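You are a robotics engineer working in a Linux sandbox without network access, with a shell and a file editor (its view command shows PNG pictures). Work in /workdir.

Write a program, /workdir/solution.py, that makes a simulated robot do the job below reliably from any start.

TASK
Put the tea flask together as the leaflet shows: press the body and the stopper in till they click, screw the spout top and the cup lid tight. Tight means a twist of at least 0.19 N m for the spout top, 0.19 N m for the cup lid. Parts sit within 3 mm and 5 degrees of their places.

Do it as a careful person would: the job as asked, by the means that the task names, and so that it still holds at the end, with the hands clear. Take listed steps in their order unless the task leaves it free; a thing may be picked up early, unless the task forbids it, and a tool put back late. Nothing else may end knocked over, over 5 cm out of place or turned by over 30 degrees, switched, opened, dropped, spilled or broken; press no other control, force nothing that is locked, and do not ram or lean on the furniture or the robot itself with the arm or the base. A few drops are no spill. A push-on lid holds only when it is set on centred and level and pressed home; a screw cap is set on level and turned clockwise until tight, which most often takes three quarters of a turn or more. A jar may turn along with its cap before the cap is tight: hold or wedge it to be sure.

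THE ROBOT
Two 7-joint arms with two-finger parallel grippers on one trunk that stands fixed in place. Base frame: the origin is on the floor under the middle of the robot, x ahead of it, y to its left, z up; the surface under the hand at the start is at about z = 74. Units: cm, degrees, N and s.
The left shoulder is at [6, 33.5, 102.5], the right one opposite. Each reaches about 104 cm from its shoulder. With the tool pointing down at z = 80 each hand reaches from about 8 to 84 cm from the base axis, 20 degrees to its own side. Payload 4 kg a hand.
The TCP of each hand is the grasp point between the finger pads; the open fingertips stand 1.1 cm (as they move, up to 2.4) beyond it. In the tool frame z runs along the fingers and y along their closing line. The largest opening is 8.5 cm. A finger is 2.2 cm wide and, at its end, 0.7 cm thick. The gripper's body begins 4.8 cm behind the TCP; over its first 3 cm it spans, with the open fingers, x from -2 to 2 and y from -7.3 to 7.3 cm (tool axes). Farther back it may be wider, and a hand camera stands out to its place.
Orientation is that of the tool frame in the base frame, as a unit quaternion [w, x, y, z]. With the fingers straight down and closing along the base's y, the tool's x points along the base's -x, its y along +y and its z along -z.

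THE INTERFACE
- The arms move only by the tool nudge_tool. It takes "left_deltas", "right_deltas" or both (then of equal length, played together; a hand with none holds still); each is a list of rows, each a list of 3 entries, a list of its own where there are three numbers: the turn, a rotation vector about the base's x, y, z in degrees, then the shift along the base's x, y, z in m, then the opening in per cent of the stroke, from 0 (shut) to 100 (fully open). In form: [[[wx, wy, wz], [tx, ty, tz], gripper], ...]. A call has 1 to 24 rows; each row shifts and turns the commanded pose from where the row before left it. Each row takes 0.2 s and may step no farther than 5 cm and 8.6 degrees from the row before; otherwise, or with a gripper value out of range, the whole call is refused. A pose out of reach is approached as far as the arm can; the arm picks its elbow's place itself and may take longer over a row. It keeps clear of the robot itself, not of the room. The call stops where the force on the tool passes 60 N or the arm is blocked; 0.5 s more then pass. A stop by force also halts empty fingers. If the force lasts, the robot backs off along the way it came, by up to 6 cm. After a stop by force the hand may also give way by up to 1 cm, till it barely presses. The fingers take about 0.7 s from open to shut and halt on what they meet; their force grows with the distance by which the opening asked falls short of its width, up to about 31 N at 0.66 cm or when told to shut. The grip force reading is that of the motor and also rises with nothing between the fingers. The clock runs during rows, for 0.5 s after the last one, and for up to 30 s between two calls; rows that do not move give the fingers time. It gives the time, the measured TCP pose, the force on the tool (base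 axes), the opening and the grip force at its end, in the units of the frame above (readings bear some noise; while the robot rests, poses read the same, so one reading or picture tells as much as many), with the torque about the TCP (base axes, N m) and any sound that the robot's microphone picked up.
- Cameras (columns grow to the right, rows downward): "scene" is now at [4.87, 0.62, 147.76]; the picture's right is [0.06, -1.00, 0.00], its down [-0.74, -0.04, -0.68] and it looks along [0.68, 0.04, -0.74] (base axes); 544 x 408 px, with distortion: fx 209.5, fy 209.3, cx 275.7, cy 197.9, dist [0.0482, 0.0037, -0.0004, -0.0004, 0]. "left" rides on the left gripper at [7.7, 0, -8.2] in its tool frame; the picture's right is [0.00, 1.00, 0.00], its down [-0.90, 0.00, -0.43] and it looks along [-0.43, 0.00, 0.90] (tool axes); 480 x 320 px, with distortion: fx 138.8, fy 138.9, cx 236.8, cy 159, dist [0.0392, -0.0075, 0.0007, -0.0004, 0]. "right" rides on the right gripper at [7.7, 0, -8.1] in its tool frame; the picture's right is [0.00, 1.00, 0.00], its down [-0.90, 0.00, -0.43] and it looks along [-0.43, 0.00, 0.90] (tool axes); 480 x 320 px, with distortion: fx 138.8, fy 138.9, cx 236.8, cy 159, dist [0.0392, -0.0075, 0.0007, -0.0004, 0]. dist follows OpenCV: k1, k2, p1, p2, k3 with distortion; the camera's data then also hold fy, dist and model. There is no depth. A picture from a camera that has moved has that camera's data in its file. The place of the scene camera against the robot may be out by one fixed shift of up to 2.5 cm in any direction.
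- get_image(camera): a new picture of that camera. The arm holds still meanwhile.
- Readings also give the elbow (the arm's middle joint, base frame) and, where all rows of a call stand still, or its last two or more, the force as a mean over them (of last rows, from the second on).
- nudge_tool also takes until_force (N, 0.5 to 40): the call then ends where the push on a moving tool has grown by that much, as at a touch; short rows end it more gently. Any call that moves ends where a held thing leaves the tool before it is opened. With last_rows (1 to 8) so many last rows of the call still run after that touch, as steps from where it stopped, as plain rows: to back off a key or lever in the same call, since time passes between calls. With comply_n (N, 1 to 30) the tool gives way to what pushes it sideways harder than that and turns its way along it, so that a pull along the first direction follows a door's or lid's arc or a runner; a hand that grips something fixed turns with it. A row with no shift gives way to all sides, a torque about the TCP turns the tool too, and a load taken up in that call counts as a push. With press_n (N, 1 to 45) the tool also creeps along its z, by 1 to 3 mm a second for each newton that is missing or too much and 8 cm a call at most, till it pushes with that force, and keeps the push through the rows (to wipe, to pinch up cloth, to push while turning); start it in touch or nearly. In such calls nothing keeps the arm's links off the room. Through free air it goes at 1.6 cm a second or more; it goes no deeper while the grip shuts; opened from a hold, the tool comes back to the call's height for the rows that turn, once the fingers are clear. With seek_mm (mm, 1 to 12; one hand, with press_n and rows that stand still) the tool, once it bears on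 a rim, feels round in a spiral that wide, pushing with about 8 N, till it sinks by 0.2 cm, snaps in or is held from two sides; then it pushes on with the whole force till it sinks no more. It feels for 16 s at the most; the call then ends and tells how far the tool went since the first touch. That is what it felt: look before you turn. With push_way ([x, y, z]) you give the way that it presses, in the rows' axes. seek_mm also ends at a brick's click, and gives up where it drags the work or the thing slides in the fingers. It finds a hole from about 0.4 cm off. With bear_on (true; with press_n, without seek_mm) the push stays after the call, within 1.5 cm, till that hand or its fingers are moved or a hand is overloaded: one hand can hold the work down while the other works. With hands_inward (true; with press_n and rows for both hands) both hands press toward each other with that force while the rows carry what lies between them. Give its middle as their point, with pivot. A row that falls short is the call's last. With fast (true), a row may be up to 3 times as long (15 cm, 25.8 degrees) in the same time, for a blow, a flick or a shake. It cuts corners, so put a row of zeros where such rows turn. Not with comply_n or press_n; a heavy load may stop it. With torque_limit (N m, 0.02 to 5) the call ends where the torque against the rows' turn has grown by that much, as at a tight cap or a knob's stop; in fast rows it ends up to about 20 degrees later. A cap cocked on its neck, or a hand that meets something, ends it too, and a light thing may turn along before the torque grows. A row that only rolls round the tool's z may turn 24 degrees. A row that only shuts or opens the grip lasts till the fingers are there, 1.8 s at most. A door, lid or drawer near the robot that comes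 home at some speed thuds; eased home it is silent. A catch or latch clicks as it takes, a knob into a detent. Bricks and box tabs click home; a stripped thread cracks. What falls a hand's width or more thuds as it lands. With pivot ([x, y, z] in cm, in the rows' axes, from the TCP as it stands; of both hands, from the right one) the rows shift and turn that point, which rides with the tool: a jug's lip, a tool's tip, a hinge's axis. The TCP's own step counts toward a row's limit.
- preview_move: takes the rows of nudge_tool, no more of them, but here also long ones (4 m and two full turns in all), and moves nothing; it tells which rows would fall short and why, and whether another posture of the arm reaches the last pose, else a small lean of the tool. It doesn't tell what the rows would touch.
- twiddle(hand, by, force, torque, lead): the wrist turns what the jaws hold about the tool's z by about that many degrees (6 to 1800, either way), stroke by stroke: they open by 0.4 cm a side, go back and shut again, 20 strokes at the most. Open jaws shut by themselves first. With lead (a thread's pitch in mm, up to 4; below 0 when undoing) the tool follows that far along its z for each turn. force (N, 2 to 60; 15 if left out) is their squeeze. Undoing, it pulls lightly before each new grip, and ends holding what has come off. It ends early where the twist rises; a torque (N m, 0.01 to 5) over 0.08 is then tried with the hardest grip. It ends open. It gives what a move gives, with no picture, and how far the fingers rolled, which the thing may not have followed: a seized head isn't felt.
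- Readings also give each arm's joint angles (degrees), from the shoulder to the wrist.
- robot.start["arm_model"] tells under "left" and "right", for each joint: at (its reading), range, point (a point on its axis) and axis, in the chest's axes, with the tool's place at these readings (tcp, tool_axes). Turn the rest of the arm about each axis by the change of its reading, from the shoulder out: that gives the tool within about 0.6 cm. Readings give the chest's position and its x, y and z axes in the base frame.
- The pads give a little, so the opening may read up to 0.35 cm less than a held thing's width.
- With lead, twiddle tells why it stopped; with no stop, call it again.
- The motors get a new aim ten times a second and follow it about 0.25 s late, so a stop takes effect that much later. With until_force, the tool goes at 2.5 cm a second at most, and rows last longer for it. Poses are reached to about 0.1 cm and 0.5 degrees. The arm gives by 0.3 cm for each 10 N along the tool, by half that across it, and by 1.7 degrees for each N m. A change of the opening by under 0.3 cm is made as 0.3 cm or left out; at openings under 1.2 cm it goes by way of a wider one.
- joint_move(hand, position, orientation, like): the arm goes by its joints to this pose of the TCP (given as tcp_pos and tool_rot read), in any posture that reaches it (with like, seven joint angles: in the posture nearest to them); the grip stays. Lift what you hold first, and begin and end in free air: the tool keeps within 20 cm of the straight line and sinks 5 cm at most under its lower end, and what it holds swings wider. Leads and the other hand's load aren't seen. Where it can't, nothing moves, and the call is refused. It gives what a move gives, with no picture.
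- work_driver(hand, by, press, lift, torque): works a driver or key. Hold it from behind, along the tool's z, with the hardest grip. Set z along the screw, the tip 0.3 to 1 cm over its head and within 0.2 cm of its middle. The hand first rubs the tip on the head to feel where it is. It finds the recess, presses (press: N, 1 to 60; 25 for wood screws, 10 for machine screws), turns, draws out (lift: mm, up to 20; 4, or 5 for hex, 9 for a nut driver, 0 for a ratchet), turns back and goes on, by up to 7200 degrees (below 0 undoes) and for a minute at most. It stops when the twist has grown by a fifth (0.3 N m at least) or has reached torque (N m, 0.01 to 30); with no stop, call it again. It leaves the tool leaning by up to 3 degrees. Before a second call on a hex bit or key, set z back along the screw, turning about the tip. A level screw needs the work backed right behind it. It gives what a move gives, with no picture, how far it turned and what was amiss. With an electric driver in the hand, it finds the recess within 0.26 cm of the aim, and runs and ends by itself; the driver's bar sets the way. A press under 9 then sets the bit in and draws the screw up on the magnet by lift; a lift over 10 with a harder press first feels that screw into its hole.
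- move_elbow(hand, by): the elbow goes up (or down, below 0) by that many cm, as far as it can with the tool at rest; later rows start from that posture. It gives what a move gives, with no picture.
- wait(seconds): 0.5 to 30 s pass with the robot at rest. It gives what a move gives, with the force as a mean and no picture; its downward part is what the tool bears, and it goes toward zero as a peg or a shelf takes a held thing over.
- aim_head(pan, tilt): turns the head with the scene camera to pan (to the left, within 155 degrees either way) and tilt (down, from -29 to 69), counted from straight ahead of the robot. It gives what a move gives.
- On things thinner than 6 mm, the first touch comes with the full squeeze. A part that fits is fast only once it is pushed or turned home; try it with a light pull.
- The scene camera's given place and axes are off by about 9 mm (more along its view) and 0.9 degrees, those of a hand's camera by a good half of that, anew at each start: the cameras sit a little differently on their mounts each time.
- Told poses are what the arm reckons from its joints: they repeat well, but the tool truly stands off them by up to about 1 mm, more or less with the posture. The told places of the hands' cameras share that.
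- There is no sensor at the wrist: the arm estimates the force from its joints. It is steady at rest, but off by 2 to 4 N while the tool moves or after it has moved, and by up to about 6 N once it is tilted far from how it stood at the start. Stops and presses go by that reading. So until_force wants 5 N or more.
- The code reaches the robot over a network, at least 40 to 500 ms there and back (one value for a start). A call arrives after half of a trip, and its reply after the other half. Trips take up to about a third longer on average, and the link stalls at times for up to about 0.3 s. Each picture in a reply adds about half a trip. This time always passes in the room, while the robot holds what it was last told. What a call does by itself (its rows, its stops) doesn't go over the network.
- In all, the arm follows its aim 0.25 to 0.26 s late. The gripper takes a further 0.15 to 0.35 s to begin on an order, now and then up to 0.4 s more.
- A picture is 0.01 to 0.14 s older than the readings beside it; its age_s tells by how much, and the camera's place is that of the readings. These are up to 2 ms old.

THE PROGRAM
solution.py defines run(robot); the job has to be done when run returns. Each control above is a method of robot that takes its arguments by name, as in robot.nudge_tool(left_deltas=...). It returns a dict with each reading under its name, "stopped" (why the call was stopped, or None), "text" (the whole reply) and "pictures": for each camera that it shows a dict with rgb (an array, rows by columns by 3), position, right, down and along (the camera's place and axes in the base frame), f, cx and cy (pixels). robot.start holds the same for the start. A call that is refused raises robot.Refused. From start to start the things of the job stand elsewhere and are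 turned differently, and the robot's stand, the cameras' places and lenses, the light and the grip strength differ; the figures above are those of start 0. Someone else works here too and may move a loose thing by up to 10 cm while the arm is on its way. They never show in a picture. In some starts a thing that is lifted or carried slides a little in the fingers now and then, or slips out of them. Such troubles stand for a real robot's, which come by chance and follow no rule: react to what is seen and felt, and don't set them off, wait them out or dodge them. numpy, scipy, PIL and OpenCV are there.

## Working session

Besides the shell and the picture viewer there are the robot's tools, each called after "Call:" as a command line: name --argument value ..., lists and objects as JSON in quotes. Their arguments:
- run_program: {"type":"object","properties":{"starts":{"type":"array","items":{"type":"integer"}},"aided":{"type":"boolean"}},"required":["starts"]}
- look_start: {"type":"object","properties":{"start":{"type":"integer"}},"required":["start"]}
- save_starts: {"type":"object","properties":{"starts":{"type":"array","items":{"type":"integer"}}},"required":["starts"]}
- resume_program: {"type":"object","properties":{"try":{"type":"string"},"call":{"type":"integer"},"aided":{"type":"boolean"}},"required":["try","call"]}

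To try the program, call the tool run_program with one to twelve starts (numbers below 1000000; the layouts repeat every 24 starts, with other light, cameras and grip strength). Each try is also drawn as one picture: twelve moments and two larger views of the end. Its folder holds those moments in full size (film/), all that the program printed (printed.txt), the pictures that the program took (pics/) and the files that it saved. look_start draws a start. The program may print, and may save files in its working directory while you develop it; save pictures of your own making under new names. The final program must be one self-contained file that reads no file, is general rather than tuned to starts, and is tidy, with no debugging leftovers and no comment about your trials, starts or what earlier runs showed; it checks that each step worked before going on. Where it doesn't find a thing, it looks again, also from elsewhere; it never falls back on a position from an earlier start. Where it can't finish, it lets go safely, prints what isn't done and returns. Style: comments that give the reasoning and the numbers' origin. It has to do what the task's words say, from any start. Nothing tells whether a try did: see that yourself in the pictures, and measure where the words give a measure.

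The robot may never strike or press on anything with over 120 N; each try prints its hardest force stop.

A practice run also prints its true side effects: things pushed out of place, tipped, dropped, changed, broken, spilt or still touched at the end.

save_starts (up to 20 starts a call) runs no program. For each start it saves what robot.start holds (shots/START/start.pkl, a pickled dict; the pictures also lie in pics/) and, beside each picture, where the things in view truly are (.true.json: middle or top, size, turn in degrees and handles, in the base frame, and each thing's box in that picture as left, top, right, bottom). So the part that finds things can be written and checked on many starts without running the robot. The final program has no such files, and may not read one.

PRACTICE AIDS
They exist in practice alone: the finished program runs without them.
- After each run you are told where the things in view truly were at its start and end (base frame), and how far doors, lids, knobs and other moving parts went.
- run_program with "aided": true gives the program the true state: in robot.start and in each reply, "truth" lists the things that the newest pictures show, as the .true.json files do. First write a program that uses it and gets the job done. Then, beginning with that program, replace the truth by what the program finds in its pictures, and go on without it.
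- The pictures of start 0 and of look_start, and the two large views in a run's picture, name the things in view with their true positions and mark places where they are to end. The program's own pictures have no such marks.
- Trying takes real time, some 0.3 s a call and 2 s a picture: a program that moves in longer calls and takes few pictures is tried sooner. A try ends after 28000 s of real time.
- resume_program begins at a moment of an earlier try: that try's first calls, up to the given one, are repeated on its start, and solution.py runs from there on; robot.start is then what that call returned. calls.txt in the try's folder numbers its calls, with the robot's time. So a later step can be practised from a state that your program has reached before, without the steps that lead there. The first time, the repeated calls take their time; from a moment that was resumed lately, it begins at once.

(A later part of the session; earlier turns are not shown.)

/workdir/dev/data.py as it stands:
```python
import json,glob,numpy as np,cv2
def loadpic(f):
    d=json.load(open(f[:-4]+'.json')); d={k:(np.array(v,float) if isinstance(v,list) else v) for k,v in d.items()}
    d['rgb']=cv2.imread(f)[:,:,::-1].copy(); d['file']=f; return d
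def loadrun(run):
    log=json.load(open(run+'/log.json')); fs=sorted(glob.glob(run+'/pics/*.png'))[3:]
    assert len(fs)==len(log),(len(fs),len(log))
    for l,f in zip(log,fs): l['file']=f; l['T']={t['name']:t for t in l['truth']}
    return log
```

Call:
run_program --starts '[3000,3001,3002,3003,3004,3005,3006,3007,3008,3009,3010,3011]' --aided false

```text
start 3000: the program ran to its end; ended at 977 s after 356 calls; force stops 0; side effects: none; picture: runs/035_start3000/film.png
truly, at the start (base frame, cm): flask boot middle [60.9, 18.6, 74.8], turned 133.0 degrees; cork sleeve middle [70.4, 35.5, 76.4], turned -98.0 degrees; carry ring middle [57.8, -7.0, 74.4], turned 99.0 degrees; tea basket middle [74.3, 4.9, 77.0], turned 33.0 degrees; strainer lid middle [77.6, -30.8, 75.0], turned -120.0 degrees; flask body middle [85.2, 19.8, 76.6], turned -137.0 degrees; spout top middle [71.1, 14.8, 76.8], turned -123.0 degrees; stopper middle [79.1, -14.0, 75.0], turned 16.0 degrees; cup lid middle [70.0, -12.5, 76.4], turned 89.0 degrees
truly, at the end (base frame, cm): flask boot middle [43.1, -5.1, 74.8], turned 111.0 degrees; cork sleeve middle [43.1, -5.1, 78.0], turned -114.0 degrees; carry ring middle [41.8, -4.4, 84.6], turned 157.0 degrees; flask body middle [43.1, -5.1, 80.6], turned -101.0 degrees; spout top middle [43.1, -5.1, 87.9], turned -117.0 degrees; stopper middle [43.1, -5.1, 90.9], turned 59.0 degrees; cup lid middle [43.1, -5.1, 90.3], turned 137.0 degrees
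the strainer lid isn't where it was
the boot is in place
the body is in place
the cork sleeve is in place
the carry ring is in place
the tea basket is in place
the strainer lid is in place
the spout top is in place
the stopper is in place
the cup lid is in place
the flask is together

start 3001: the program ran to its end; ended at 849 s after 362 calls; force stops 0; side effects: none; picture: runs/035_start3001/film.png
truly, at the start (base frame, cm): flask boot middle [65.0, -23.2, 74.8], turned -161.0 degrees; cork sleeve middle [70.7, -10.2, 76.4], turned 114.0 degrees; carry ring middle [43.3, -5.7, 74.4], turned 65.0 degrees; tea basket middle [48.5, -31.5, 77.0], turned -174.0 degrees; strainer lid middle [62.1, -5.0, 75.0], turned -141.0 degrees; flask body middle [63.6, 13.8, 76.6], turned -61.0 degrees; spout top middle [69.2, -34.3, 76.8], turned 71.0 degrees; stopper middle [61.6, -12.8, 75.0], turned -107.0 degrees; cup lid middle [57.4, -32.3, 76.4], turned 107.0 degrees
truly, at the end (base frame, cm): flask boot middle [42.7, -5.0, 74.8], turned -146.0 degrees; cork sleeve middle [42.7, -5.0, 78.0], turned 155.0 degrees; carry ring middle [44.3, -4.9, 84.6], turned 0.0 degrees; flask body middle [42.7, -5.0, 80.6], turned -102.0 degrees; spout top middle [42.7, -5.0, 87.9], turned 127.0 degrees; stopper middle [42.7, -5.0, 90.9], turned -67.0 degrees; cup lid middle [42.7, -5.0, 90.3], turned 163.0 degrees
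the boot is in place
the body is in place
the cork sleeve is in place
the carry ring is in place
the tea basket is in place
the strainer lid is in place
the spout top is in place
the stopper is in place
the cup lid is in place
the flask is together

start 3002: the program ran to its end; ended at 775 s after 321 calls; force stops 0; side effects: none; picture: runs/035_start3002/film.png
truly, at the start (base frame, cm): flask boot middle [72.9, 2.5, 74.8], turned 90.0 degrees; cork sleeve middle [47.1, 15.0, 76.4], turned 176.0 degrees; carry ring middle [51.0, 33.6, 74.4], turned 109.0 degrees; tea basket middle [77.0, -19.9, 77.0], turned -64.0 degrees; strainer lid middle [64.6, -8.3, 75.0], turned 34.0 degrees; flask body middle [72.4, 17.5, 76.6], turned 110.0 degrees; spout top middle [57.0, 4.0, 76.8], turned -41.0 degrees; stopper middle [60.0, -33.6, 75.0], turned 36.0 degrees; cup lid middle [64.3, -19.7, 76.4], turned 88.0 degrees
truly, at the end (base frame, cm): flask boot middle [43.4, -5.4, 74.8], turned 136.0 degrees; cork sleeve middle [43.4, -5.4, 78.0], turned -164.0 degrees; carry ring middle [41.8, -4.9, 84.6], turned 166.0 degrees; flask body middle [43.4, -5.4, 80.6], turned -104.0 degrees; spout top middle [43.4, -5.4, 87.9], turned -14.0 degrees; stopper middle [43.4, -5.4, 90.9], turned 38.0 degrees; cup lid middle [43.4, -5.4, 90.3], turned 124.0 degrees
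the boot is in place
the body is in place
the cork sleeve is in place
the carry ring is in place
the tea basket is in place
the strainer lid is in place
the spout top is in place
the stopper is in place
the cup lid is in place
the flask is together

start 3003: the program ran to its end; ended at 998 s after 351 calls; force stops 0; side effects: none; picture: runs/035_start3003/film.png
truly, at the start (base frame, cm): flask boot middle [69.2, -2.4, 74.8], turned -147.0 degrees; cork sleeve middle [61.6, 18.2, 76.4], turned 144.0 degrees; carry ring middle [74.1, 10.3, 74.4], turned 78.0 degrees; tea basket middle [78.0, -3.3, 77.0], turned 101.0 degrees; strainer lid middle [53.4, 9.2, 75.0], turned 35.0 degrees; flask body middle [87.0, 29.5, 76.6], turned 28.0 degrees; spout top middle [71.6, -13.1, 76.8], turned 112.0 degrees; stopper middle [76.0, -26.1, 75.0], turned 98.0 degrees; cup lid middle [53.3, -5.3, 76.4], turned 27.0 degrees
truly, at the end (base frame, cm): flask boot middle [43.0, -5.2, 74.8], turned 174.0 degrees; cork sleeve middle [43.0, -5.1, 78.0], turned 150.0 degrees; carry ring middle [44.5, -5.2, 84.6], turned 0.0 degrees; flask body middle [42.9, -5.2, 80.6], turned -101.0 degrees; spout top middle [42.9, -5.2, 87.9], turned 166.0 degrees; stopper middle [42.9, -5.2, 90.9], turned 118.0 degrees; cup lid middle [42.9, -5.2, 90.3], turned 48.0 degrees
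the boot is in place
the body is in place
the cork sleeve is in place
the carry ring is in place
the tea basket is in place
the strainer lid is in place
the spout top is in place
the stopper is in place
the cup lid is in place
the flask is together

start 3004: the program ran to its end; ended at 720 s after 315 calls; force stops 0; side effects: none; picture: runs/035_start3004/film.png
truly, at the start (base frame, cm): flask boot middle [60.5, 5.6, 74.8], turned 75.0 degrees; cork sleeve middle [59.3, 40.4, 76.4], turned -79.0 degrees; carry ring middle [72.1, 7.4, 74.4], turned -123.0 degrees; tea basket middle [71.3, -5.2, 77.0], turned -70.0 degrees; strainer lid middle [56.1, -24.1, 75.0], turned -63.0 degrees; flask body middle [56.2, 18.9, 76.6], turned 14.0 degrees; spout top middle [66.8, 28.4, 76.8], turned 82.0 degrees; stopper middle [38.6, 4.7, 75.0], turned -123.0 degrees; cup lid middle [61.5, -12.1, 76.4], turned 24.0 degrees
truly, at the end (base frame, cm): flask boot middle [43.1, -5.3, 74.8], turned 72.0 degrees; cork sleeve middle [43.2, -5.3, 78.0], turned -91.0 degrees; carry ring middle [41.5, -5.5, 84.6], turned -174.0 degrees; flask body middle [43.1, -5.3, 80.6], turned -85.0 degrees; spout top middle [43.1, -5.3, 87.9], turned 80.0 degrees; stopper middle [43.1, -5.3, 90.9], turned -7.0 degrees; cup lid middle [43.1, -5.3, 90.3], turned 74.0 degrees
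the boot is in place
the body is in place
the cork sleeve is in place
the carry ring is in place
the tea basket is in place
the strainer lid is in place
the spout top is in place
the stopper is in place
the cup lid is in place
the flask is together

start 3005: the program ran to its end; ended at 795 s after 316 calls; force stops 0; side effects: none; picture: runs/035_start3005/film.png
truly, at the start (base frame, cm): flask boot middle [60.6, -4.9, 74.8], turned 123.0 degrees; cork sleeve middle [50.7, -3.2, 76.4], turned -74.0 degrees; carry ring middle [74.5, 18.8, 74.4], turned 55.0 degrees; tea basket middle [70.0, -11.2, 77.0], turned 148.0 degrees; strainer lid middle [54.6, -14.9, 75.0], turned -1.0 degrees; flask body middle [59.6, 14.6, 76.6], turned 14.0 degrees; spout top middle [52.0, -23.3, 76.8], turned -71.0 degrees; stopper middle [65.9, 3.0, 75.0], turned 23.0 degrees; cup lid middle [64.8, -24.7, 76.4], turned 107.0 degrees
truly, at the end (base frame, cm): flask boot middle [42.9, -5.0, 74.8], turned 111.0 degrees; cork sleeve middle [42.9, -5.0, 78.0], turned -34.0 degrees; carry ring middle [44.3, -4.7, 84.6], turned 12.0 degrees; flask body middle [42.9, -5.0, 80.6], turned -79.0 degrees; spout top middle [42.9, -5.0, 87.9], turned 25.0 degrees; stopper middle [42.9, -5.0, 90.9], turned 47.0 degrees; cup lid middle [42.9, -5.0, 90.3], turned 129.0 degrees
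the boot is in place
the body is in place
the cork sleeve is in place
the carry ring is in place
the tea basket is in place
the strainer lid is in place
the spout top is in place
the stopper is in place
the cup lid is in place
the flask is together

start 3006: the program ran to its end; ended at 812 s after 349 calls; force stops 0; side effects: none; picture: runs/035_start3006/film.png
truly, at the start (base frame, cm): flask boot middle [68.4, -10.6, 74.8], turned -109.0 degrees; cork sleeve middle [60.0, 8.3, 76.4], turned 55.0 degrees; carry ring middle [70.4, 2.2, 74.4], turned -106.0 degrees; tea basket middle [56.7, -5.8, 77.0], turned 165.0 degrees; strainer lid middle [56.4, -23.4, 75.0], turned 127.0 degrees; flask body middle [81.9, -2.4, 76.6], turned 121.0 degrees; spout top middle [69.7, -28.2, 76.8], turned 130.0 degrees; stopper middle [59.5, -46.5, 75.0], turned -44.0 degrees; cup lid middle [80.2, -34.3, 76.4], turned -35.0 degrees
truly, at the end (base frame, cm): flask boot middle [43.1, -4.8, 74.8], turned -106.0 degrees; cork sleeve middle [43.1, -4.8, 78.0], turned 62.0 degrees; carry ring middle [44.5, -5.4, 84.6], turned -26.0 degrees; flask body middle [43.1, -4.8, 80.6], turned -103.0 degrees; spout top middle [43.1, -4.8, 87.9], turned -164.0 degrees; stopper middle [43.1, -4.8, 90.9], turned 20.0 degrees; cup lid middle [43.1, -4.8, 90.3], turned 33.0 degrees
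the carry ring lies otherwise than planned
the boot is in place
the body is in place
the cork sleeve is in place
the carry ring is in place
the tea basket is in place
the strainer lid is in place
the spout top is in place
the stopper is in place
the cup lid is in place
the flask is together

start 3007: the program ran to its end; ended at 698 s after 300 calls; force stops 0; side effects: none; picture: runs/035_start3007/film.png
truly, at the start (base frame, cm): flask boot middle [72.6, -19.4, 74.8], turned 106.0 degrees; cork sleeve middle [75.3, 31.8, 76.4], turned 22.0 degrees; carry ring middle [67.3, 19.3, 74.4], turned 112.0 degrees; tea basket middle [66.5, 9.1, 77.0], turned -74.0 degrees; strainer lid middle [55.8, 18.4, 75.0], turned 69.0 degrees; flask body middle [59.4, 33.7, 76.6], turned -83.0 degrees; spout top middle [55.9, 1.6, 76.8], turned -166.0 degrees; stopper middle [69.6, -11.9, 75.0], turned 131.0 degrees; cup lid middle [66.1, -4.5, 76.4], turned 133.0 degrees; leaflet middle [91.6, 11.3, 87.3], turned -89.0 degrees
truly, at the end (base frame, cm): flask boot middle [43.1, -5.3, 74.8], turned 136.0 degrees; cork sleeve middle [43.1, -5.3, 78.0], turned 29.0 degrees; carry ring middle [41.7, -5.0, 84.6], turned 167.0 degrees; flask body middle [43.1, -5.3, 80.6], turned -79.0 degrees; spout top middle [43.1, -5.3, 87.9], turned -134.0 degrees; stopper middle [43.1, -5.3, 90.9], turned -165.0 degrees; cup lid middle [43.1, -5.3, 90.3], turned 177.0 degrees
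the boot isn't where it was
the boot is in place
the body is in place
the cork sleeve is in place
the carry ring is in place
the tea basket is in place
the strainer lid is in place
the spout top is in place
the stopper is in place
the cup lid is in place
the flask is together

start 3008: the program ran to its end; ended at 776 s after 337 calls; force stops 0; side effects: none; picture: runs/035_start3008/film.png
truly, at the start (base frame, cm): flask boot middle [51.3, 13.0, 74.8], turned -123.0 degrees; cork sleeve middle [73.0, 17.8, 76.4], turned 139.0 degrees; carry ring middle [48.8, -0.8, 74.4], turned 33.0 degrees; tea basket middle [72.2, 7.0, 77.0], turned 94.0 degrees; strainer lid middle [80.7, 5.7, 75.0], turned -93.0 degrees; flask body middle [71.3, 30.1, 76.6], turned -139.0 degrees; spout top middle [79.1, -29.4, 76.8], turned 19.0 degrees; stopper middle [66.8, -17.7, 75.0], turned -154.0 degrees; cup lid middle [61.1, 1.3, 76.4], turned 23.0 degrees
truly, at the end (base frame, cm): flask boot middle [43.0, -5.1, 74.8], turned -147.0 degrees; cork sleeve middle [43.1, -5.0, 78.0], turned 144.0 degrees; carry ring middle [44.6, -4.8, 84.6], turned 10.0 degrees; flask body middle [43.0, -5.1, 80.6], turned -103.0 degrees; spout top middle [43.0, -5.1, 87.9], turned 75.0 degrees; stopper middle [43.0, -5.1, 90.9], turned -83.0 degrees; cup lid middle [43.0, -5.1, 90.3], turned 54.0 degrees
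the spout top isn't where it was
the boot is in place
the body is in place
the cork sleeve is in place
the carry ring is in place
the tea basket is in place
the strainer lid is in place
the spout top is in place
the stopper is in place
the cup lid is in place
the flask is together

start 3009: the program ran to its end; ended at 744 s after 313 calls; force stops 0; side effects: none; picture: runs/035_start3009/film.png
truly, at the start (base frame, cm): flask boot middle [72.6, 10.6, 74.8], turned 111.0 degrees; cork sleeve middle [48.8, 4.4, 76.4], turned 136.0 degrees; carry ring middle [75.9, 33.1, 74.4], turned -14.0 degrees; tea basket middle [72.4, -12.0, 77.0], turned 47.0 degrees; strainer lid middle [65.4, -35.1, 75.0], turned -66.0 degrees; flask body middle [60.4, 15.9, 76.6], turned -2.0 degrees; spout top middle [58.9, -3.2, 76.8], turned 135.0 degrees; stopper middle [49.3, -11.7, 75.0], turned -98.0 degrees; cup lid middle [71.0, -1.1, 76.4], turned -45.0 degrees
truly, at the end (base frame, cm): flask boot middle [43.2, -5.2, 74.8], turned 40.0 degrees; cork sleeve middle [43.2, -5.3, 78.0], turned -147.0 degrees; carry ring middle [44.7, -5.6, 84.6], turned -13.0 degrees; flask body middle [43.2, -5.2, 80.6], turned -103.0 degrees; spout top middle [43.2, -5.2, 87.9], turned 168.0 degrees; stopper middle [43.2, -5.2, 90.9], turned -73.0 degrees; cup lid middle [43.2, -5.2, 90.3], turned -35.0 degrees
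the boot is in place
the body is in place
the cork sleeve is in place
the carry ring is in place
the tea basket is in place
the strainer lid is in place
the spout top is in place
the stopper is in place
the cup lid is in place
the flask is together

start 3010: the program ran to its end; ended at 874 s after 368 calls; force stops 0; side effects: none; picture: runs/035_start3010/film.png
truly, at the start (base frame, cm): flask boot middle [74.9, -17.3, 74.8], turned 2.0 degrees; cork sleeve middle [47.9, -19.0, 76.4], turned -108.0 degrees; carry ring middle [75.5, 17.8, 74.4], turned -111.0 degrees; tea basket middle [62.4, 11.4, 77.0], turned -20.0 degrees; strainer lid middle [72.8, 2.5, 75.0], turned -86.0 degrees; flask body middle [55.3, -3.1, 76.6], turned -89.0 degrees; spout top middle [52.8, -31.0, 76.8], turned -31.0 degrees; stopper middle [63.7, -7.8, 75.0], turned -140.0 degrees; cup lid middle [69.9, -33.4, 76.4], turned -91.0 degrees; leaflet middle [94.0, 8.3, 87.3], turned -82.0 degrees
truly, at the end (base frame, cm): flask boot middle [43.0, -5.6, 74.8], turned 64.0 degrees; cork sleeve middle [43.0, -5.6, 78.0], turned -43.0 degrees; carry ring middle [41.5, -5.9, 84.6], turned -171.0 degrees; flask body middle [43.0, -5.6, 80.6], turned 165.0 degrees; spout top middle [43.0, -5.6, 87.9], turned 31.0 degrees; stopper middle [43.0, -5.6, 90.9], turned -74.0 degrees; cup lid middle [43.0, -5.6, 90.3], turned -15.0 degrees
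the cork sleeve slipped out of the fingers
the strainer lid slipped out of the fingers
the boot is in place
the body is in place
the cork sleeve is in place
the carry ring is in place
the tea basket is in place
the strainer lid is in place
the spout top is in place
the stopper is in place
the cup lid is in place
the flask is together

start 3011: the program ran to its end; ended at 917 s after 336 calls; force stops 0; side effects: none; picture: runs/035_start3011/film.png
truly, at the start (base frame, cm): flask boot middle [51.5, -3.0, 74.8], turned 42.0 degrees; cork sleeve middle [50.8, 19.9, 76.4], turned -174.0 degrees; carry ring middle [74.1, 6.3, 74.4], turned 67.0 degrees; tea basket middle [61.4, 6.1, 77.0], turned 153.0 degrees; strainer lid middle [66.8, -32.8, 75.0], turned -161.0 degrees; flask body middle [72.5, 26.1, 76.6], turned -165.0 degrees; spout top middle [64.0, -4.3, 76.8], turned 135.0 degrees; stopper middle [64.0, -15.9, 75.0], turned -9.0 degrees; cup lid middle [72.2, -9.5, 76.4], turned 177.0 degrees
truly, at the end (base frame, cm): flask boot middle [43.1, -4.8, 74.8], turned 27.0 degrees; cork sleeve middle [43.1, -4.8, 78.0], turned -165.0 degrees; carry ring middle [44.7, -4.6, 84.6], turned 5.0 degrees; flask body middle [43.1, -4.8, 80.6], turned -102.0 degrees; spout top middle [43.1, -4.8, 87.9], turned 162.0 degrees; stopper middle [43.1, -4.8, 90.9], turned 45.0 degrees; cup lid middle [43.1, -4.8, 90.3], turned -127.0 degrees
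the boot is in place
the body is in place
the cork sleeve is in place
the carry ring is in place
the tea basket is in place
the strainer lid is in place
the spout top is in place
the stopper is in place
the cup lid is in place
the flask is together
```

View /workdir/runs/035_start3010/film.png

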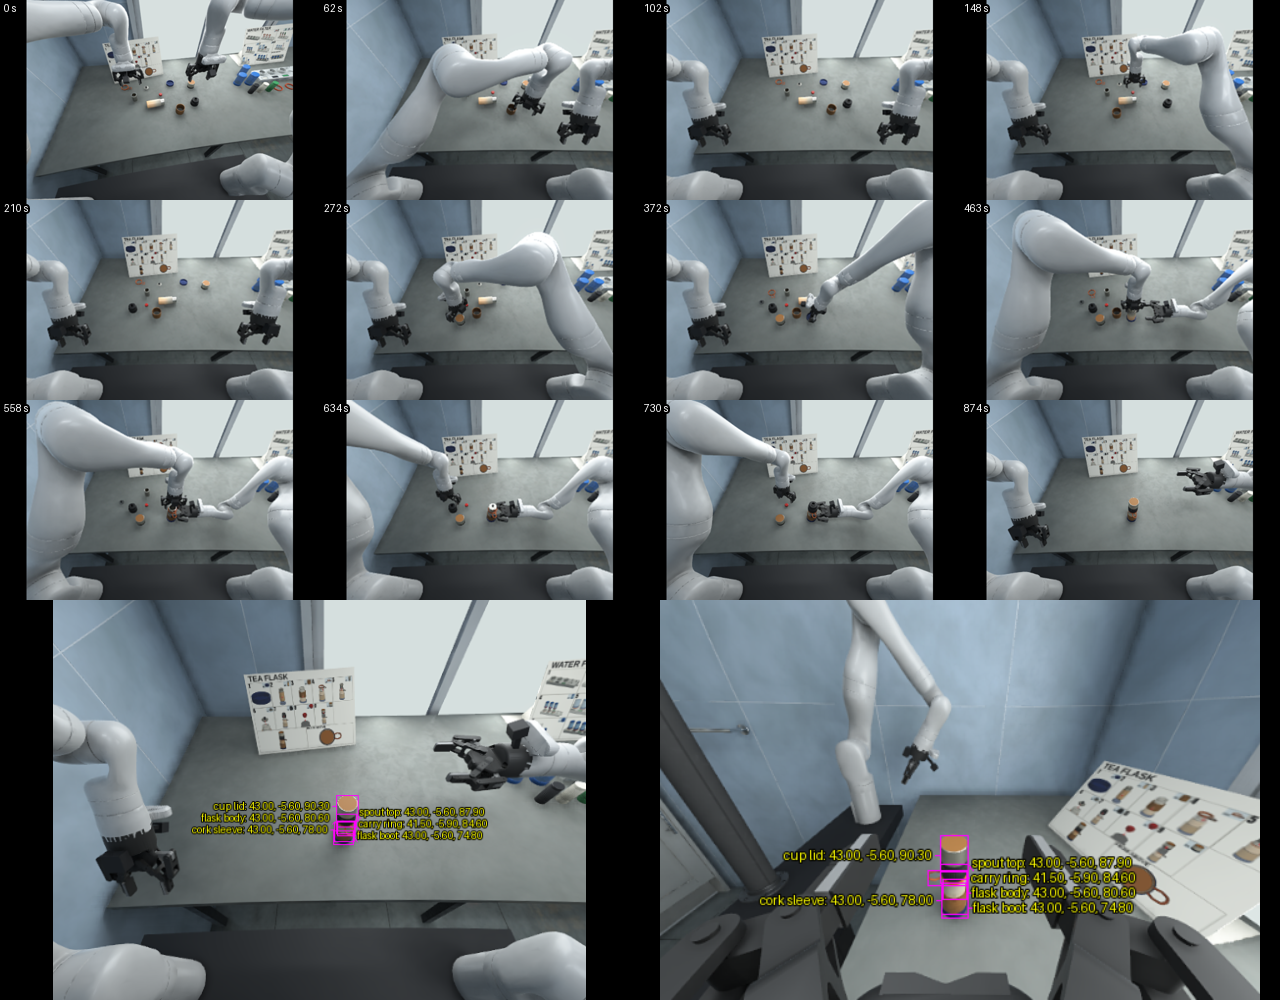

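```bash
cd /workdir; ls runs/035_start3010 runs/035_start3010/film; ls runs/035_start3010/pics | tail -30; tail -50 runs/035_start3010/calls.txt | cut -c1-220
```

```text
runs/035_start3010:
calls.txt
film
film.png
pics
printed.txt
solution.py

runs/035_start3010/film:
00_0s.png
01_62s.png
02_102s.png
03_148s.png
04_210s.png
05_272s.png
06_372s.png
07_463s.png
08_558s.png
09_634s.png
10_730s.png
11_874s.png
347_right.json
347_right.png
357_right.json
357_right.png
359_scene.json
359_scene.png
360_left.json
360_left.png
366_left.json
366_left.png
368_right.json
368_right.png
370_right.json
370_right.png
379_right.json
379_right.png
381_scene.json
381_scene.png
382_left.json
382_left.png
388_left.json
388_left.png
390_right.json
390_right.png
392_right.json
392_right.png
405_right.json
405_right.png
410_scene.json
410_scene.png
319 730.8 s get_image
320 732.6 s nudge_tool
321 735.8 s nudge_tool
322 737.4 s nudge_tool
323 738.8 s nudge_tool
324 742.4 s nudge_tool
325 742.5 s get_image
326 744.3 s nudge_tool
327 744.4 s get_image
328 746.3 s nudge_tool
329 746.4 s get_image
330 747.9 s nudge_tool
331 751.1 s nudge_tool
332 752.3 s nudge_tool
333 753.3 s nudge_tool
334 758.3 s nudge_tool
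335 759.7 s nudge_tool
336 760.9 s nudge_tool
337 762.5 s nudge_tool
338 762.6 s get_image
339 767.9 s nudge_tool
340 768.0 s get_image
341 768.5 s get_image
342 770.7 s nudge_tool
343 773.9 s nudge_tool
344 775.8 s nudge_tool
345 777.2 s nudge_tool
346 781.0 s nudge_tool
347 781.1 s get_image
348 783.1 s nudge_tool
349 783.2 s get_image
350 786.5 s nudge_tool
351 786.6 s get_image
352 788.2 s nudge_tool
353 789.2 s nudge_tool
354 790.2 s nudge_tool
355 793.4 s nudge_tool
356 795.2 s nudge_tool
357 796.6 s nudge_tool
358 797.6 s nudge_tool
359 857.4 s twiddle
360 858.4 s nudge_tool
361 859.6 s nudge_tool
362 861.2 s nudge_tool
363 861.3 s get_image
364 867.0 s nudge_tool
365 868.6 s nudge_tool
366 870.6 s nudge_tool
367 873.6 s nudge_tool
368 873.7 s get_image
```

```bash
cd /workdir; cat dev/replay.py; ls runs/035_start3010/pics | tr '\n' ' ' | sed 's/[0-9]*_[a-z]*.json//g'
```

```text
"""replay.py run npics : feeds a run's recorded pictures to the code in src (or, with 'old', the run's own solution.py)"""
import sys,glob,pickle,numpy as np,json
sys.path.insert(0,'/workdir/dev')
from data import loadpic
run_dir,npics=sys.argv[1],int(sys.argv[2])
src=open(run_dir+'/solution.py').read().split('# ===== DEVELOPMENT ONLY')[0] if 'old' in sys.argv else ''.join(open(f).read() for f in sorted(glob.glob('/workdir/src/*.py')))
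exec(compile(src+open('/workdir/dev/debug.py').read(),'sol','exec'))
CAM=Pose(np.array([7.7,0,-8.15]),np.column_stack([[0,1,0],[-.9028,0,-.43],[-.43,0,.9028]]))
class Stop(BaseException): pass
class FR:
    Refused=KeyError
    def __init__(s):
        s.start=pickle.load(open(sorted(glob.glob('/workdir/shots/*/start.pkl'))[0],'rb')); s.fs=sorted(glob.glob(run_dir+'/pics/*.png'))[3:]
        s.P={h:Pose(np.array([50.,20*g,98]),pointing(0)) for h,g in (('left',1),('right',-1))}; s.w=dict(left=8.5,right=8.5); s.n=0
    def rep(s):
        d=dict(text='',stopped=None,t=0)
        for h,P in s.P.items():
            x,y,z,w=Rotation.from_matrix(P.R).as_quat(); g=1 if h=='left' else -1
            d.update({h+'_tcp_pos':P.p.round(2).tolist(),h+'_tool_rot':[w,x,y,z],h+'_grip_width':s.w[h],h+'_elbow':[(P.p[0]+6)/2,(P.p[1]+g*33.5)/2,140],h+'_force':[0,0,0],h+'_joint angles':[0,0,0,0,0,0,-g*wrap(bearing(P.R[:,1])+90-bearing(P.p-[6,33.5*g,0]))]})
        return d
    def joint_move(s,hand,position,orientation,like):
        w,x,y,z=orientation; s.P[hand]=Pose(np.array(position),Rotation.from_quat([x,y,z,w]).as_matrix()); return s.rep()
    def aim_head(s,**k): return s.rep()
    def nudge_tool(s,**k):
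        for h in s.P:
            for r,t,g in k.get(h+'_deltas',[]):
                s.P[h]=Pose(s.P[h].p+100*np.array(t),turn(np.array(r,float))@s.P[h].R); s.w[h]=g*8.5/100 if g else W.get('w',0)
        return s.rep()
    def get_image(s,camera):
        s.n+=1
        if s.n>len(s.fs): raise Stop()
        f=s.fs[s.n-1]
        if s.n>npics: raise Stop()
        if camera not in f.split('/')[-1]: _log('WRONG CAMERA',f); raise Stop()
        shot=loadpic(f)
        if camera!='scene':
            t=Picture(camera,shot,[]).told@CAM.inverse()
            if np.linalg.norm(t.p-s.P[camera].p)>0.5: _log('   off',t.p,s.P[camera].p)
        d=s.rep(); d['pictures']={camera:shot}; return d
W={}
_c=Hand.close
def close(s,w): W['w']=w; return _c(s,w)
Hand.close=close
try: _run(_R(FR()))
except Stop: pass
_bi.print('\n'.join(l for l in _D.lines if 'moves' in sys.argv or '   . ' not in l))
 000_left.png  000_right.png  000_scene.png  008_scene.png  011_right.png  013_right.png  016_right.png  018_right.png  021_right.png  025_left.png  027_left.png  030_left.png  032_left.png  035_left.png  037_left.png  040_left.png  045_right.png  047_right.png  050_right.png  056_scene.png  057_left.png  068_scene.png  070_left.png  072_left.png  075_left.png  079_scene.png  080_right.png  093_right.png  096_scene.png  097_right.png  110_right.png  115_scene.png  116_left.png  127_left.png  131_scene.png  132_right.png  145_right.png  148_scene.png  149_left.png  158_scene.png  160_left.png  162_left.png  164_scene.png  165_left.png  177_left.png  181_scene.png  182_right.png  194_right.png  197_scene.png  198_right.png  210_right.png  219_scene.png  220_left.png  227_left.png  229_right.png  231_right.png  241_right.png  243_scene.png  244_left.png  250_left.png  252_right.png  254_right.png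  265_right.png  266_right.png  273_scene.png  274_left.png  280_left.png  282_right.png  284_right.png  292_right.png  294_scene.png  295_left.png  301_left.png  303_right.png  305_right.png  312_right.png  314_scene.png  315_left.png  321_left.png  323_right.png  326_right.png  333_right.png  336_scene.png  337_left.png  343_left.png  345_right.png  347_right.png  357_right.png  359_scene.png  360_left.png  366_left.png  368_right.png  370_right.png  379_right.png  381_scene.png  382_left.png  388_left.png  390_right.png  392_right.png  405_right.png  410_scene.png 
```

Call:
run_program --starts '[3012,3013,3014,3015,3016,3017,3018,3019,3020,3021,3022,3023]' --aided false

```text
start 3012: the program ran to its end; ended at 863 s after 348 calls; force stops 0; side effects: none; picture: runs/036_start3012/film.png
truly, at the start (base frame, cm): flask boot middle [69.7, 7.5, 74.8], turned 98.0 degrees; cork sleeve middle [79.7, 15.9, 76.4], turned -137.0 degrees; carry ring middle [61.1, -1.9, 74.4], turned -6.0 degrees; tea basket middle [48.0, -16.1, 77.0], turned -132.0 degrees; strainer lid middle [69.4, 17.2, 75.0], turned 134.0 degrees; flask body middle [92.0, 36.7, 76.6], turned 12.0 degrees; spout top middle [76.2, -14.0, 76.8], turned 92.0 degrees; stopper middle [57.1, 11.2, 75.0], turned -21.0 degrees; cup lid middle [65.6, -10.5, 76.4], turned 108.0 degrees
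truly, at the end (base frame, cm): flask boot middle [43.2, -5.4, 74.8], turned 68.0 degrees; cork sleeve middle [43.2, -5.5, 78.0], turned -129.0 degrees; carry ring middle [44.7, -5.3, 84.6], turned 7.0 degrees; flask body middle [43.2, -5.4, 80.6], turned 10.0 degrees; spout top middle [43.2, -5.4, 87.9], turned 168.0 degrees; stopper middle [43.2, -5.4, 90.9], turned 3.0 degrees; cup lid middle [43.2, -5.4, 90.3], turned 153.0 degrees
the boot is in place
the stopper seems to have been moved
the body is in place
the cork sleeve is in place
the carry ring is in place
the tea basket is in place
the strainer lid is in place
the spout top is in place
the stopper is in place
the cup lid is in place
the flask is together

start 3013: the program ran to its end; ended at 922 s after 352 calls; force stops 0; side effects: none; picture: runs/036_start3013/film.png
truly, at the start (base frame, cm): flask boot middle [59.6, -11.3, 74.8], turned 121.0 degrees; cork sleeve middle [56.5, 2.3, 76.4], turned -115.0 degrees; carry ring middle [46.8, 15.5, 74.4], turned -161.0 degrees; tea basket middle [42.5, 1.9, 77.0], turned -71.0 degrees; strainer lid middle [72.2, 7.7, 75.0], turned -78.0 degrees; flask body middle [71.3, 29.4, 76.6], turned -9.0 degrees; spout top middle [64.7, 19.4, 76.8], turned 160.0 degrees; stopper middle [62.2, -36.0, 75.0], turned -180.0 degrees; cup lid middle [71.1, -22.7, 76.4], turned -171.0 degrees
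truly, at the end (base frame, cm): flask boot middle [43.1, -4.8, 74.8], turned 128.0 degrees; cork sleeve middle [43.1, -4.7, 78.0], turned -93.0 degrees; carry ring middle [41.5, -4.5, 84.6], turned 174.0 degrees; flask body middle [43.1, -4.8, 80.6], turned -80.0 degrees; spout top middle [43.1, -4.8, 87.9], turned 163.0 degrees; stopper middle [43.1, -4.8, 90.9], turned -108.0 degrees; cup lid middle [43.1, -4.8, 90.3], turned -111.0 degrees
the body slipped out of the fingers
the boot is in place
the body is in place
the cork sleeve is in place
the carry ring is in place
the tea basket is in place
the strainer lid is in place
the spout top is in place
the stopper is in place
the cup lid is in place
the flask is together

start 3014: the program ran to its end; ended at 890 s after 370 calls; force stops 0; side effects: none; picture: runs/036_start3014/film.png
truly, at the start (base frame, cm): flask boot middle [70.1, -7.9, 74.8], turned -164.0 degrees; cork sleeve middle [58.3, 3.9, 76.4], turned 136.0 degrees; carry ring middle [60.8, 28.4, 74.4], turned -128.0 degrees; tea basket middle [43.2, -20.3, 77.0], turned -173.0 degrees; strainer lid middle [60.2, -17.8, 75.0], turned 42.0 degrees; flask body middle [44.7, -1.3, 76.6], turned -98.0 degrees; spout top middle [57.5, -6.2, 76.8], turned 172.0 degrees; stopper middle [53.1, -20.5, 75.0], turned -102.0 degrees; cup lid middle [61.5, -27.3, 76.4], turned -143.0 degrees
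truly, at the end (base frame, cm): flask boot middle [42.4, -4.8, 74.8], turned -148.0 degrees; cork sleeve middle [42.3, -4.8, 78.0], turned -174.0 degrees; carry ring middle [40.8, -4.9, 84.6], turned -175.0 degrees; flask body middle [42.4, -4.8, 80.6], turned -60.0 degrees; spout top middle [42.4, -4.8, 87.9], turned -153.0 degrees; stopper middle [42.4, -4.8, 90.9], turned -48.0 degrees; cup lid middle [42.4, -4.8, 90.3], turned -81.0 degrees
the boot is in place
the body slipped out of the fingers
the body is in place
the cork sleeve is in place
the carry ring is in place
the tea basket is in place
the strainer lid is in place
the spout top is in place
the stopper is in place
the cup lid is in place
the flask is together

start 3015: the program ran to its end; ended at 839 s after 355 calls; force stops 0; side effects: none; picture: runs/036_start3015/film.png
truly, at the start (base frame, cm): flask boot middle [74.8, -24.8, 74.8], turned -86.0 degrees; cork sleeve middle [81.1, 12.6, 76.4], turned 170.0 degrees; carry ring middle [51.2, 27.8, 74.4], turned 169.0 degrees; tea basket middle [57.2, -2.2, 77.0], turned -10.0 degrees; strainer lid middle [66.2, -18.8, 75.0], turned -173.0 degrees; flask body middle [68.4, 16.4, 76.6], turned -154.0 degrees; spout top middle [76.6, -2.7, 76.8], turned -152.0 degrees; stopper middle [65.9, 2.8, 75.0], turned -91.0 degrees; cup lid middle [50.4, -24.5, 76.4], turned 71.0 degrees
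truly, at the end (base frame, cm): flask boot middle [43.0, -5.4, 74.8], turned -21.0 degrees; cork sleeve middle [43.0, -5.4, 78.0], turned -117.0 degrees; carry ring middle [41.6, -5.7, 84.6], turned -169.0 degrees; flask body middle [43.0, -5.4, 80.6], turned 78.0 degrees; spout top middle [43.0, -5.4, 87.9], turned -127.0 degrees; stopper middle [43.0, -5.4, 90.9], turned -65.0 degrees; cup lid middle [43.0, -5.4, 90.3], turned 124.0 degrees
the body seems to have been moved
the boot is in place
the body is in place
the cork sleeve is in place
the carry ring is in place
the tea basket is in place
the strainer lid is in place
the spout top is in place
the stopper is in place
the cup lid is in place
the flask is together

start 3016: the program ran to its end; ended at 1023 s after 378 calls; force stops 0; side effects: none; picture: runs/036_start3016/film.png
truly, at the start (base frame, cm): flask boot middle [65.1, -6.4, 74.8], turned 60.0 degrees; cork sleeve middle [71.4, 3.7, 76.4], turned -10.0 degrees; carry ring middle [47.4, -2.8, 74.4], turned -150.0 degrees; tea basket middle [63.6, 11.2, 77.0], turned 29.0 degrees; strainer lid middle [58.8, -21.4, 75.0], turned -92.0 degrees; flask body middle [82.1, 5.3, 76.6], turned 60.0 degrees; spout top middle [70.3, -27.8, 76.8], turned -86.0 degrees; stopper middle [83.2, -33.9, 75.0], turned 118.0 degrees; cup lid middle [77.5, -17.4, 76.4], turned -147.0 degrees
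truly, at the end (base frame, cm): flask boot middle [43.3, -5.0, 74.8], turned 72.0 degrees; cork sleeve middle [43.3, -5.0, 78.0], turned 10.0 degrees; carry ring middle [41.8, -5.2, 84.6], turned -170.0 degrees; flask body middle [43.2, -5.0, 80.6], turned -80.0 degrees; spout top middle [43.2, -5.0, 87.9], turned -38.0 degrees; stopper middle [43.2, -5.0, 90.9], turned -175.0 degrees; cup lid middle [43.2, -5.0, 90.3], turned -96.0 degrees
the boot is in place
the body is in place
the cork sleeve is in place
the carry ring is in place
the tea basket is in place
the strainer lid is in place
the spout top is in place
the stopper is in place
the cup lid is in place
the flask is together

start 3017: the program ran to its end; ended at 870 s after 354 calls; force stops 0; side effects: none; picture: runs/036_start3017/film.png
truly, at the start (base frame, cm): flask boot middle [66.4, -20.5, 74.8], turned 70.0 degrees; cork sleeve middle [71.5, 2.9, 76.4], turned 156.0 degrees; carry ring middle [54.4, 6.9, 74.4], turned -106.0 degrees; tea basket middle [58.7, -9.9, 77.0], turned -130.0 degrees; strainer lid middle [46.7, -22.9, 75.0], turned -53.0 degrees; flask body middle [54.1, 30.2, 76.6], turned 18.0 degrees; spout top middle [69.8, -10.8, 76.8], turned 66.0 degrees; stopper middle [75.4, -21.1, 75.0], turned 75.0 degrees; cup lid middle [74.3, -32.8, 76.4], turned -177.0 degrees
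truly, at the end (base frame, cm): flask boot middle [43.0, -5.2, 74.8], turned 115.0 degrees; cork sleeve middle [43.0, -5.2, 78.0], turned 143.0 degrees; carry ring middle [44.5, -5.6, 84.6], turned -14.0 degrees; flask body middle [43.0, -5.2, 80.6], turned -102.0 degrees; spout top middle [43.0, -5.1, 87.9], turned 127.0 degrees; stopper middle [43.0, -5.1, 90.9], turned 139.0 degrees; cup lid middle [43.0, -5.1, 90.3], turned -121.0 degrees
the cork sleeve seems to have been moved
the boot is in place
the body is in place
the cork sleeve is in place
the carry ring is in place
the tea basket is in place
the strainer lid is in place
the spout top is in place
the stopper is in place
the cup lid is in place
the flask is together

start 3018: the program ran to its end; ended at 784 s after 321 calls; force stops 0; side effects: none; picture: runs/036_start3018/film.png
truly, at the start (base frame, cm): flask boot middle [71.9, -1.0, 74.8], turned 33.0 degrees; cork sleeve middle [59.3, 17.2, 76.4], turned -167.0 degrees; carry ring middle [70.6, 16.4, 74.4], turned -91.0 degrees; tea basket middle [63.2, -2.3, 77.0], turned -116.0 degrees; strainer lid middle [46.0, 16.1, 75.0], turned 36.0 degrees; flask body middle [69.6, 29.2, 76.6], turned -75.0 degrees; spout top middle [52.1, -12.7, 76.8], turned -90.0 degrees; stopper middle [70.5, -32.3, 75.0], turned -179.0 degrees; cup lid middle [62.7, -17.1, 76.4], turned -69.0 degrees
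truly, at the end (base frame, cm): flask boot middle [43.2, -5.3, 74.8], turned 81.0 degrees; cork sleeve middle [43.2, -5.3, 78.0], turned -147.0 degrees; carry ring middle [44.7, -5.7, 84.6], turned -14.0 degrees; flask body middle [43.2, -5.3, 80.6], turned -103.0 degrees; spout top middle [43.2, -5.3, 87.9], turned -35.0 degrees; stopper middle [43.2, -5.3, 90.9], turned -150.0 degrees; cup lid middle [43.2, -5.3, 90.3], turned -1.0 degrees
the strainer lid seems to have been moved
the boot is in place
the body is in place
the cork sleeve is in place
the carry ring is in place
the tea basket is in place
the strainer lid is in place
the spout top is in place
the stopper is in place
the cup lid is in place
the flask is together

start 3019: the program ran to its end; ended at 831 s after 347 calls; force stops 0; side effects: none; picture: runs/036_start3019/film.png
truly, at the start (base frame, cm): flask boot middle [52.7, 16.7, 74.8], turned 58.0 degrees; cork sleeve middle [66.2, 2.0, 76.4], turned 69.0 degrees; carry ring middle [54.2, 7.2, 74.4], turned 175.0 degrees; tea basket middle [55.9, -6.0, 77.0], turned 113.0 degrees; strainer lid middle [47.2, -12.8, 75.0], turned -28.0 degrees; flask body middle [70.4, 18.7, 76.6], turned 55.0 degrees; spout top middle [84.0, 21.8, 76.8], turned 63.0 degrees; stopper middle [62.6, -17.6, 75.0], turned -30.0 degrees; cup lid middle [65.3, -10.5, 76.4], turned 10.0 degrees; leaflet middle [94.3, -10.2, 87.3], turned -91.0 degrees
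truly, at the end (base frame, cm): flask boot middle [43.0, -5.0, 74.8], turned 19.0 degrees; cork sleeve middle [42.9, -5.0, 78.0], turned 87.0 degrees; carry ring middle [41.4, -4.9, 84.6], turned 176.0 degrees; flask body middle [43.0, -5.0, 80.6], turned -102.0 degrees; spout top middle [43.0, -5.0, 87.9], turned 92.0 degrees; stopper middle [43.0, -5.0, 90.9], turned -104.0 degrees; cup lid middle [43.0, -5.0, 90.3], turned 70.0 degrees
the fingers didn't get hold of the strainer lid
the boot is in place
the body is in place
the cork sleeve is in place
the carry ring is in place
the tea basket is in place
the strainer lid is in place
the spout top is in place
the stopper is in place
the cup lid is in place
the flask is together

start 3020: the program ran to its end; ended at 822 s after 318 calls; force stops 0; side effects: none; picture: runs/036_start3020/film.png
truly, at the start (base frame, cm): flask boot middle [60.3, -8.7, 74.8], turned 91.0 degrees; cork sleeve middle [68.8, 14.3, 76.4], turned 28.0 degrees; carry ring middle [56.3, 24.5, 74.4], turned -5.0 degrees; tea basket middle [52.4, -22.0, 77.0], turned 159.0 degrees; strainer lid middle [40.9, 2.8, 75.0], turned 129.0 degrees; flask body middle [70.3, 31.4, 76.6], turned -85.0 degrees; spout top middle [56.4, -0.3, 76.8], turned -77.0 degrees; stopper middle [59.8, -27.8, 75.0], turned -63.0 degrees; cup lid middle [73.9, -8.6, 76.4], turned -48.0 degrees
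truly, at the end (base frame, cm): flask boot middle [43.0, -5.1, 74.8], turned 81.0 degrees; cork sleeve middle [43.0, -5.1, 78.0], turned 45.0 degrees; carry ring middle [44.5, -4.8, 84.6], turned 12.0 degrees; flask body middle [43.0, -5.1, 80.6], turned -102.0 degrees; spout top middle [43.0, -5.1, 87.9], turned -64.0 degrees; stopper middle [43.0, -5.1, 90.9], turned 21.0 degrees; cup lid middle [43.0, -5.1, 90.3], turned -4.0 degrees
the boot is in place
the body is in place
the cork sleeve is in place
the carry ring is in place
the tea basket is in place
the strainer lid is in place
the spout top is in place
the stopper is in place
the cup lid is in place
the flask is together

start 3021: the program ran to its end; ended at 1324 s after 578 calls; force stops 0; side effects: none; picture: runs/036_start3021/film.png
truly, at the start (base frame, cm): flask boot middle [61.7, -16.6, 74.8], turned 167.0 degrees; cork sleeve middle [49.6, -2.4, 76.4], turned -106.0 degrees; carry ring middle [57.3, 26.3, 74.4], turned 104.0 degrees; tea basket middle [70.0, -18.3, 77.0], turned -68.0 degrees; strainer lid middle [62.1, -29.3, 75.0], turned 99.0 degrees; flask body middle [63.8, 4.6, 76.6], turned 156.0 degrees; spout top middle [34.3, -19.5, 76.8], turned -177.0 degrees; stopper middle [49.7, -20.5, 75.0], turned 82.0 degrees; cup lid middle [61.7, -6.9, 76.4], turned 114.0 degrees
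truly, at the end (base frame, cm): flask boot middle [43.1, -4.9, 74.8], turned 141.0 degrees; cork sleeve middle [43.1, -4.9, 78.0], turned -75.0 degrees; carry ring middle [41.7, -4.3, 84.6], turned 160.0 degrees; flask body middle [43.1, -4.9, 80.6], turned -45.0 degrees; spout top middle [43.1, -4.9, 87.9], turned -87.0 degrees; stopper middle [43.1, -4.9, 90.9], turned 140.0 degrees; cup lid middle [50.0, 4.8, 76.8], turned 19.0 degrees
the boot is in place
the body is in place
the cork sleeve is in place
the carry ring is in place
the tea basket is in place
the strainer lid is in place
the spout top is in place
the stopper isn't where it was
the stopper is in place
the cup lid has turned in the fingers
the cup lid isn't where it was
the cup lid isn't where it was
the cup lid isn't where it was
the cup lid isn't where it was
the cup lid isn't where it was
the cup lid isn't where it was
the cup lid isn't where it was
the cup lid isn't where it was
the cup lid isn't where it was
the cup lid isn't where it was
the cup lid isn't where it was
the cup lid isn't where it was
the cup lid isn't where it was
the cup lid isn't where it was
the cup lid isn't where it was
the cup lid isn't where it was
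the cup lid isn't where it was
the cup lid isn't where it was
stopped: too much has gone wrong; not done: cup lid

start 3022: the program ran to its end; ended at 1096 s after 420 calls; force stops 0; side effects: none; picture: runs/036_start3022/film.png
truly, at the start (base frame, cm): flask boot middle [55.3, 1.2, 74.8], turned -14.0 degrees; cork sleeve middle [46.8, -15.0, 76.4], turned -112.0 degrees; carry ring middle [73.7, -15.1, 74.4], turned -10.0 degrees; tea basket middle [56.5, -24.9, 77.0], turned 31.0 degrees; strainer lid middle [55.9, -12.7, 75.0], turned 82.0 degrees; flask body middle [68.4, 14.4, 76.6], turned 106.0 degrees; spout top middle [64.6, -26.7, 76.8], turned -101.0 degrees; stopper middle [64.3, -42.1, 75.0], turned 13.0 degrees; cup lid middle [51.1, -49.1, 76.4], turned -95.0 degrees
truly, at the end (base frame, cm): flask boot middle [43.2, -5.0, 74.8], turned 7.0 degrees; cork sleeve middle [43.2, -5.1, 78.0], turned -56.0 degrees; carry ring middle [44.6, -4.9, 84.6], turned 9.0 degrees; flask body middle [43.1, -5.1, 80.6], turned -35.0 degrees; spout top middle [43.1, -5.1, 87.9], turned -21.0 degrees; stopper middle [43.1, -5.1, 90.9], turned 12.0 degrees; cup lid middle [43.1, -5.1, 90.3], turned 52.0 degrees
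the carry ring slipped out of the fingers
the cork sleeve seems to have been moved
the body isn't where it was
the boot is in place
the body is in place
the cork sleeve is in place
the carry ring is in place
the tea basket is in place
the strainer lid is in place
the spout top is in place
the stopper is in place
the cup lid is in place
the flask is together

start 3023: the program ran to its end; ended at 827 s after 346 calls; force stops 0; side effects: none; picture: runs/036_start3023/film.png
truly, at the start (base frame, cm): flask boot middle [51.8, 3.1, 74.8], turned -88.0 degrees; cork sleeve middle [70.8, -2.7, 76.4], turned -85.0 degrees; carry ring middle [62.9, 9.9, 74.4], turned -177.0 degrees; tea basket middle [58.9, -6.4, 77.0], turned -126.0 degrees; strainer lid middle [77.5, -14.6, 75.0], turned -11.0 degrees; flask body middle [78.1, 15.6, 76.6], turned 180.0 degrees; spout top middle [67.6, -22.8, 76.8], turned -52.0 degrees; stopper middle [52.5, -9.8, 75.0], turned -8.0 degrees; cup lid middle [53.6, -22.7, 76.4], turned 11.0 degrees
truly, at the end (base frame, cm): flask boot middle [43.5, -4.6, 74.8], turned -117.0 degrees; cork sleeve middle [43.5, -4.6, 78.0], turned -119.0 degrees; carry ring middle [42.0, -4.4, 84.6], turned 176.0 degrees; flask body middle [43.5, -4.6, 80.6], turned -123.0 degrees; spout top middle [43.5, -4.6, 87.9], turned -5.0 degrees; stopper middle [43.5, -4.6, 90.9], turned -54.0 degrees; cup lid middle [43.5, -4.6, 90.3], turned 60.0 degrees
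the boot is in place
the body is in place
the cork sleeve is in place
the carry ring is in place
the tea basket is in place
the strainer lid is in place
the spout top is in place
the stopper is in place
the cup lid is in place
the flask is together
```

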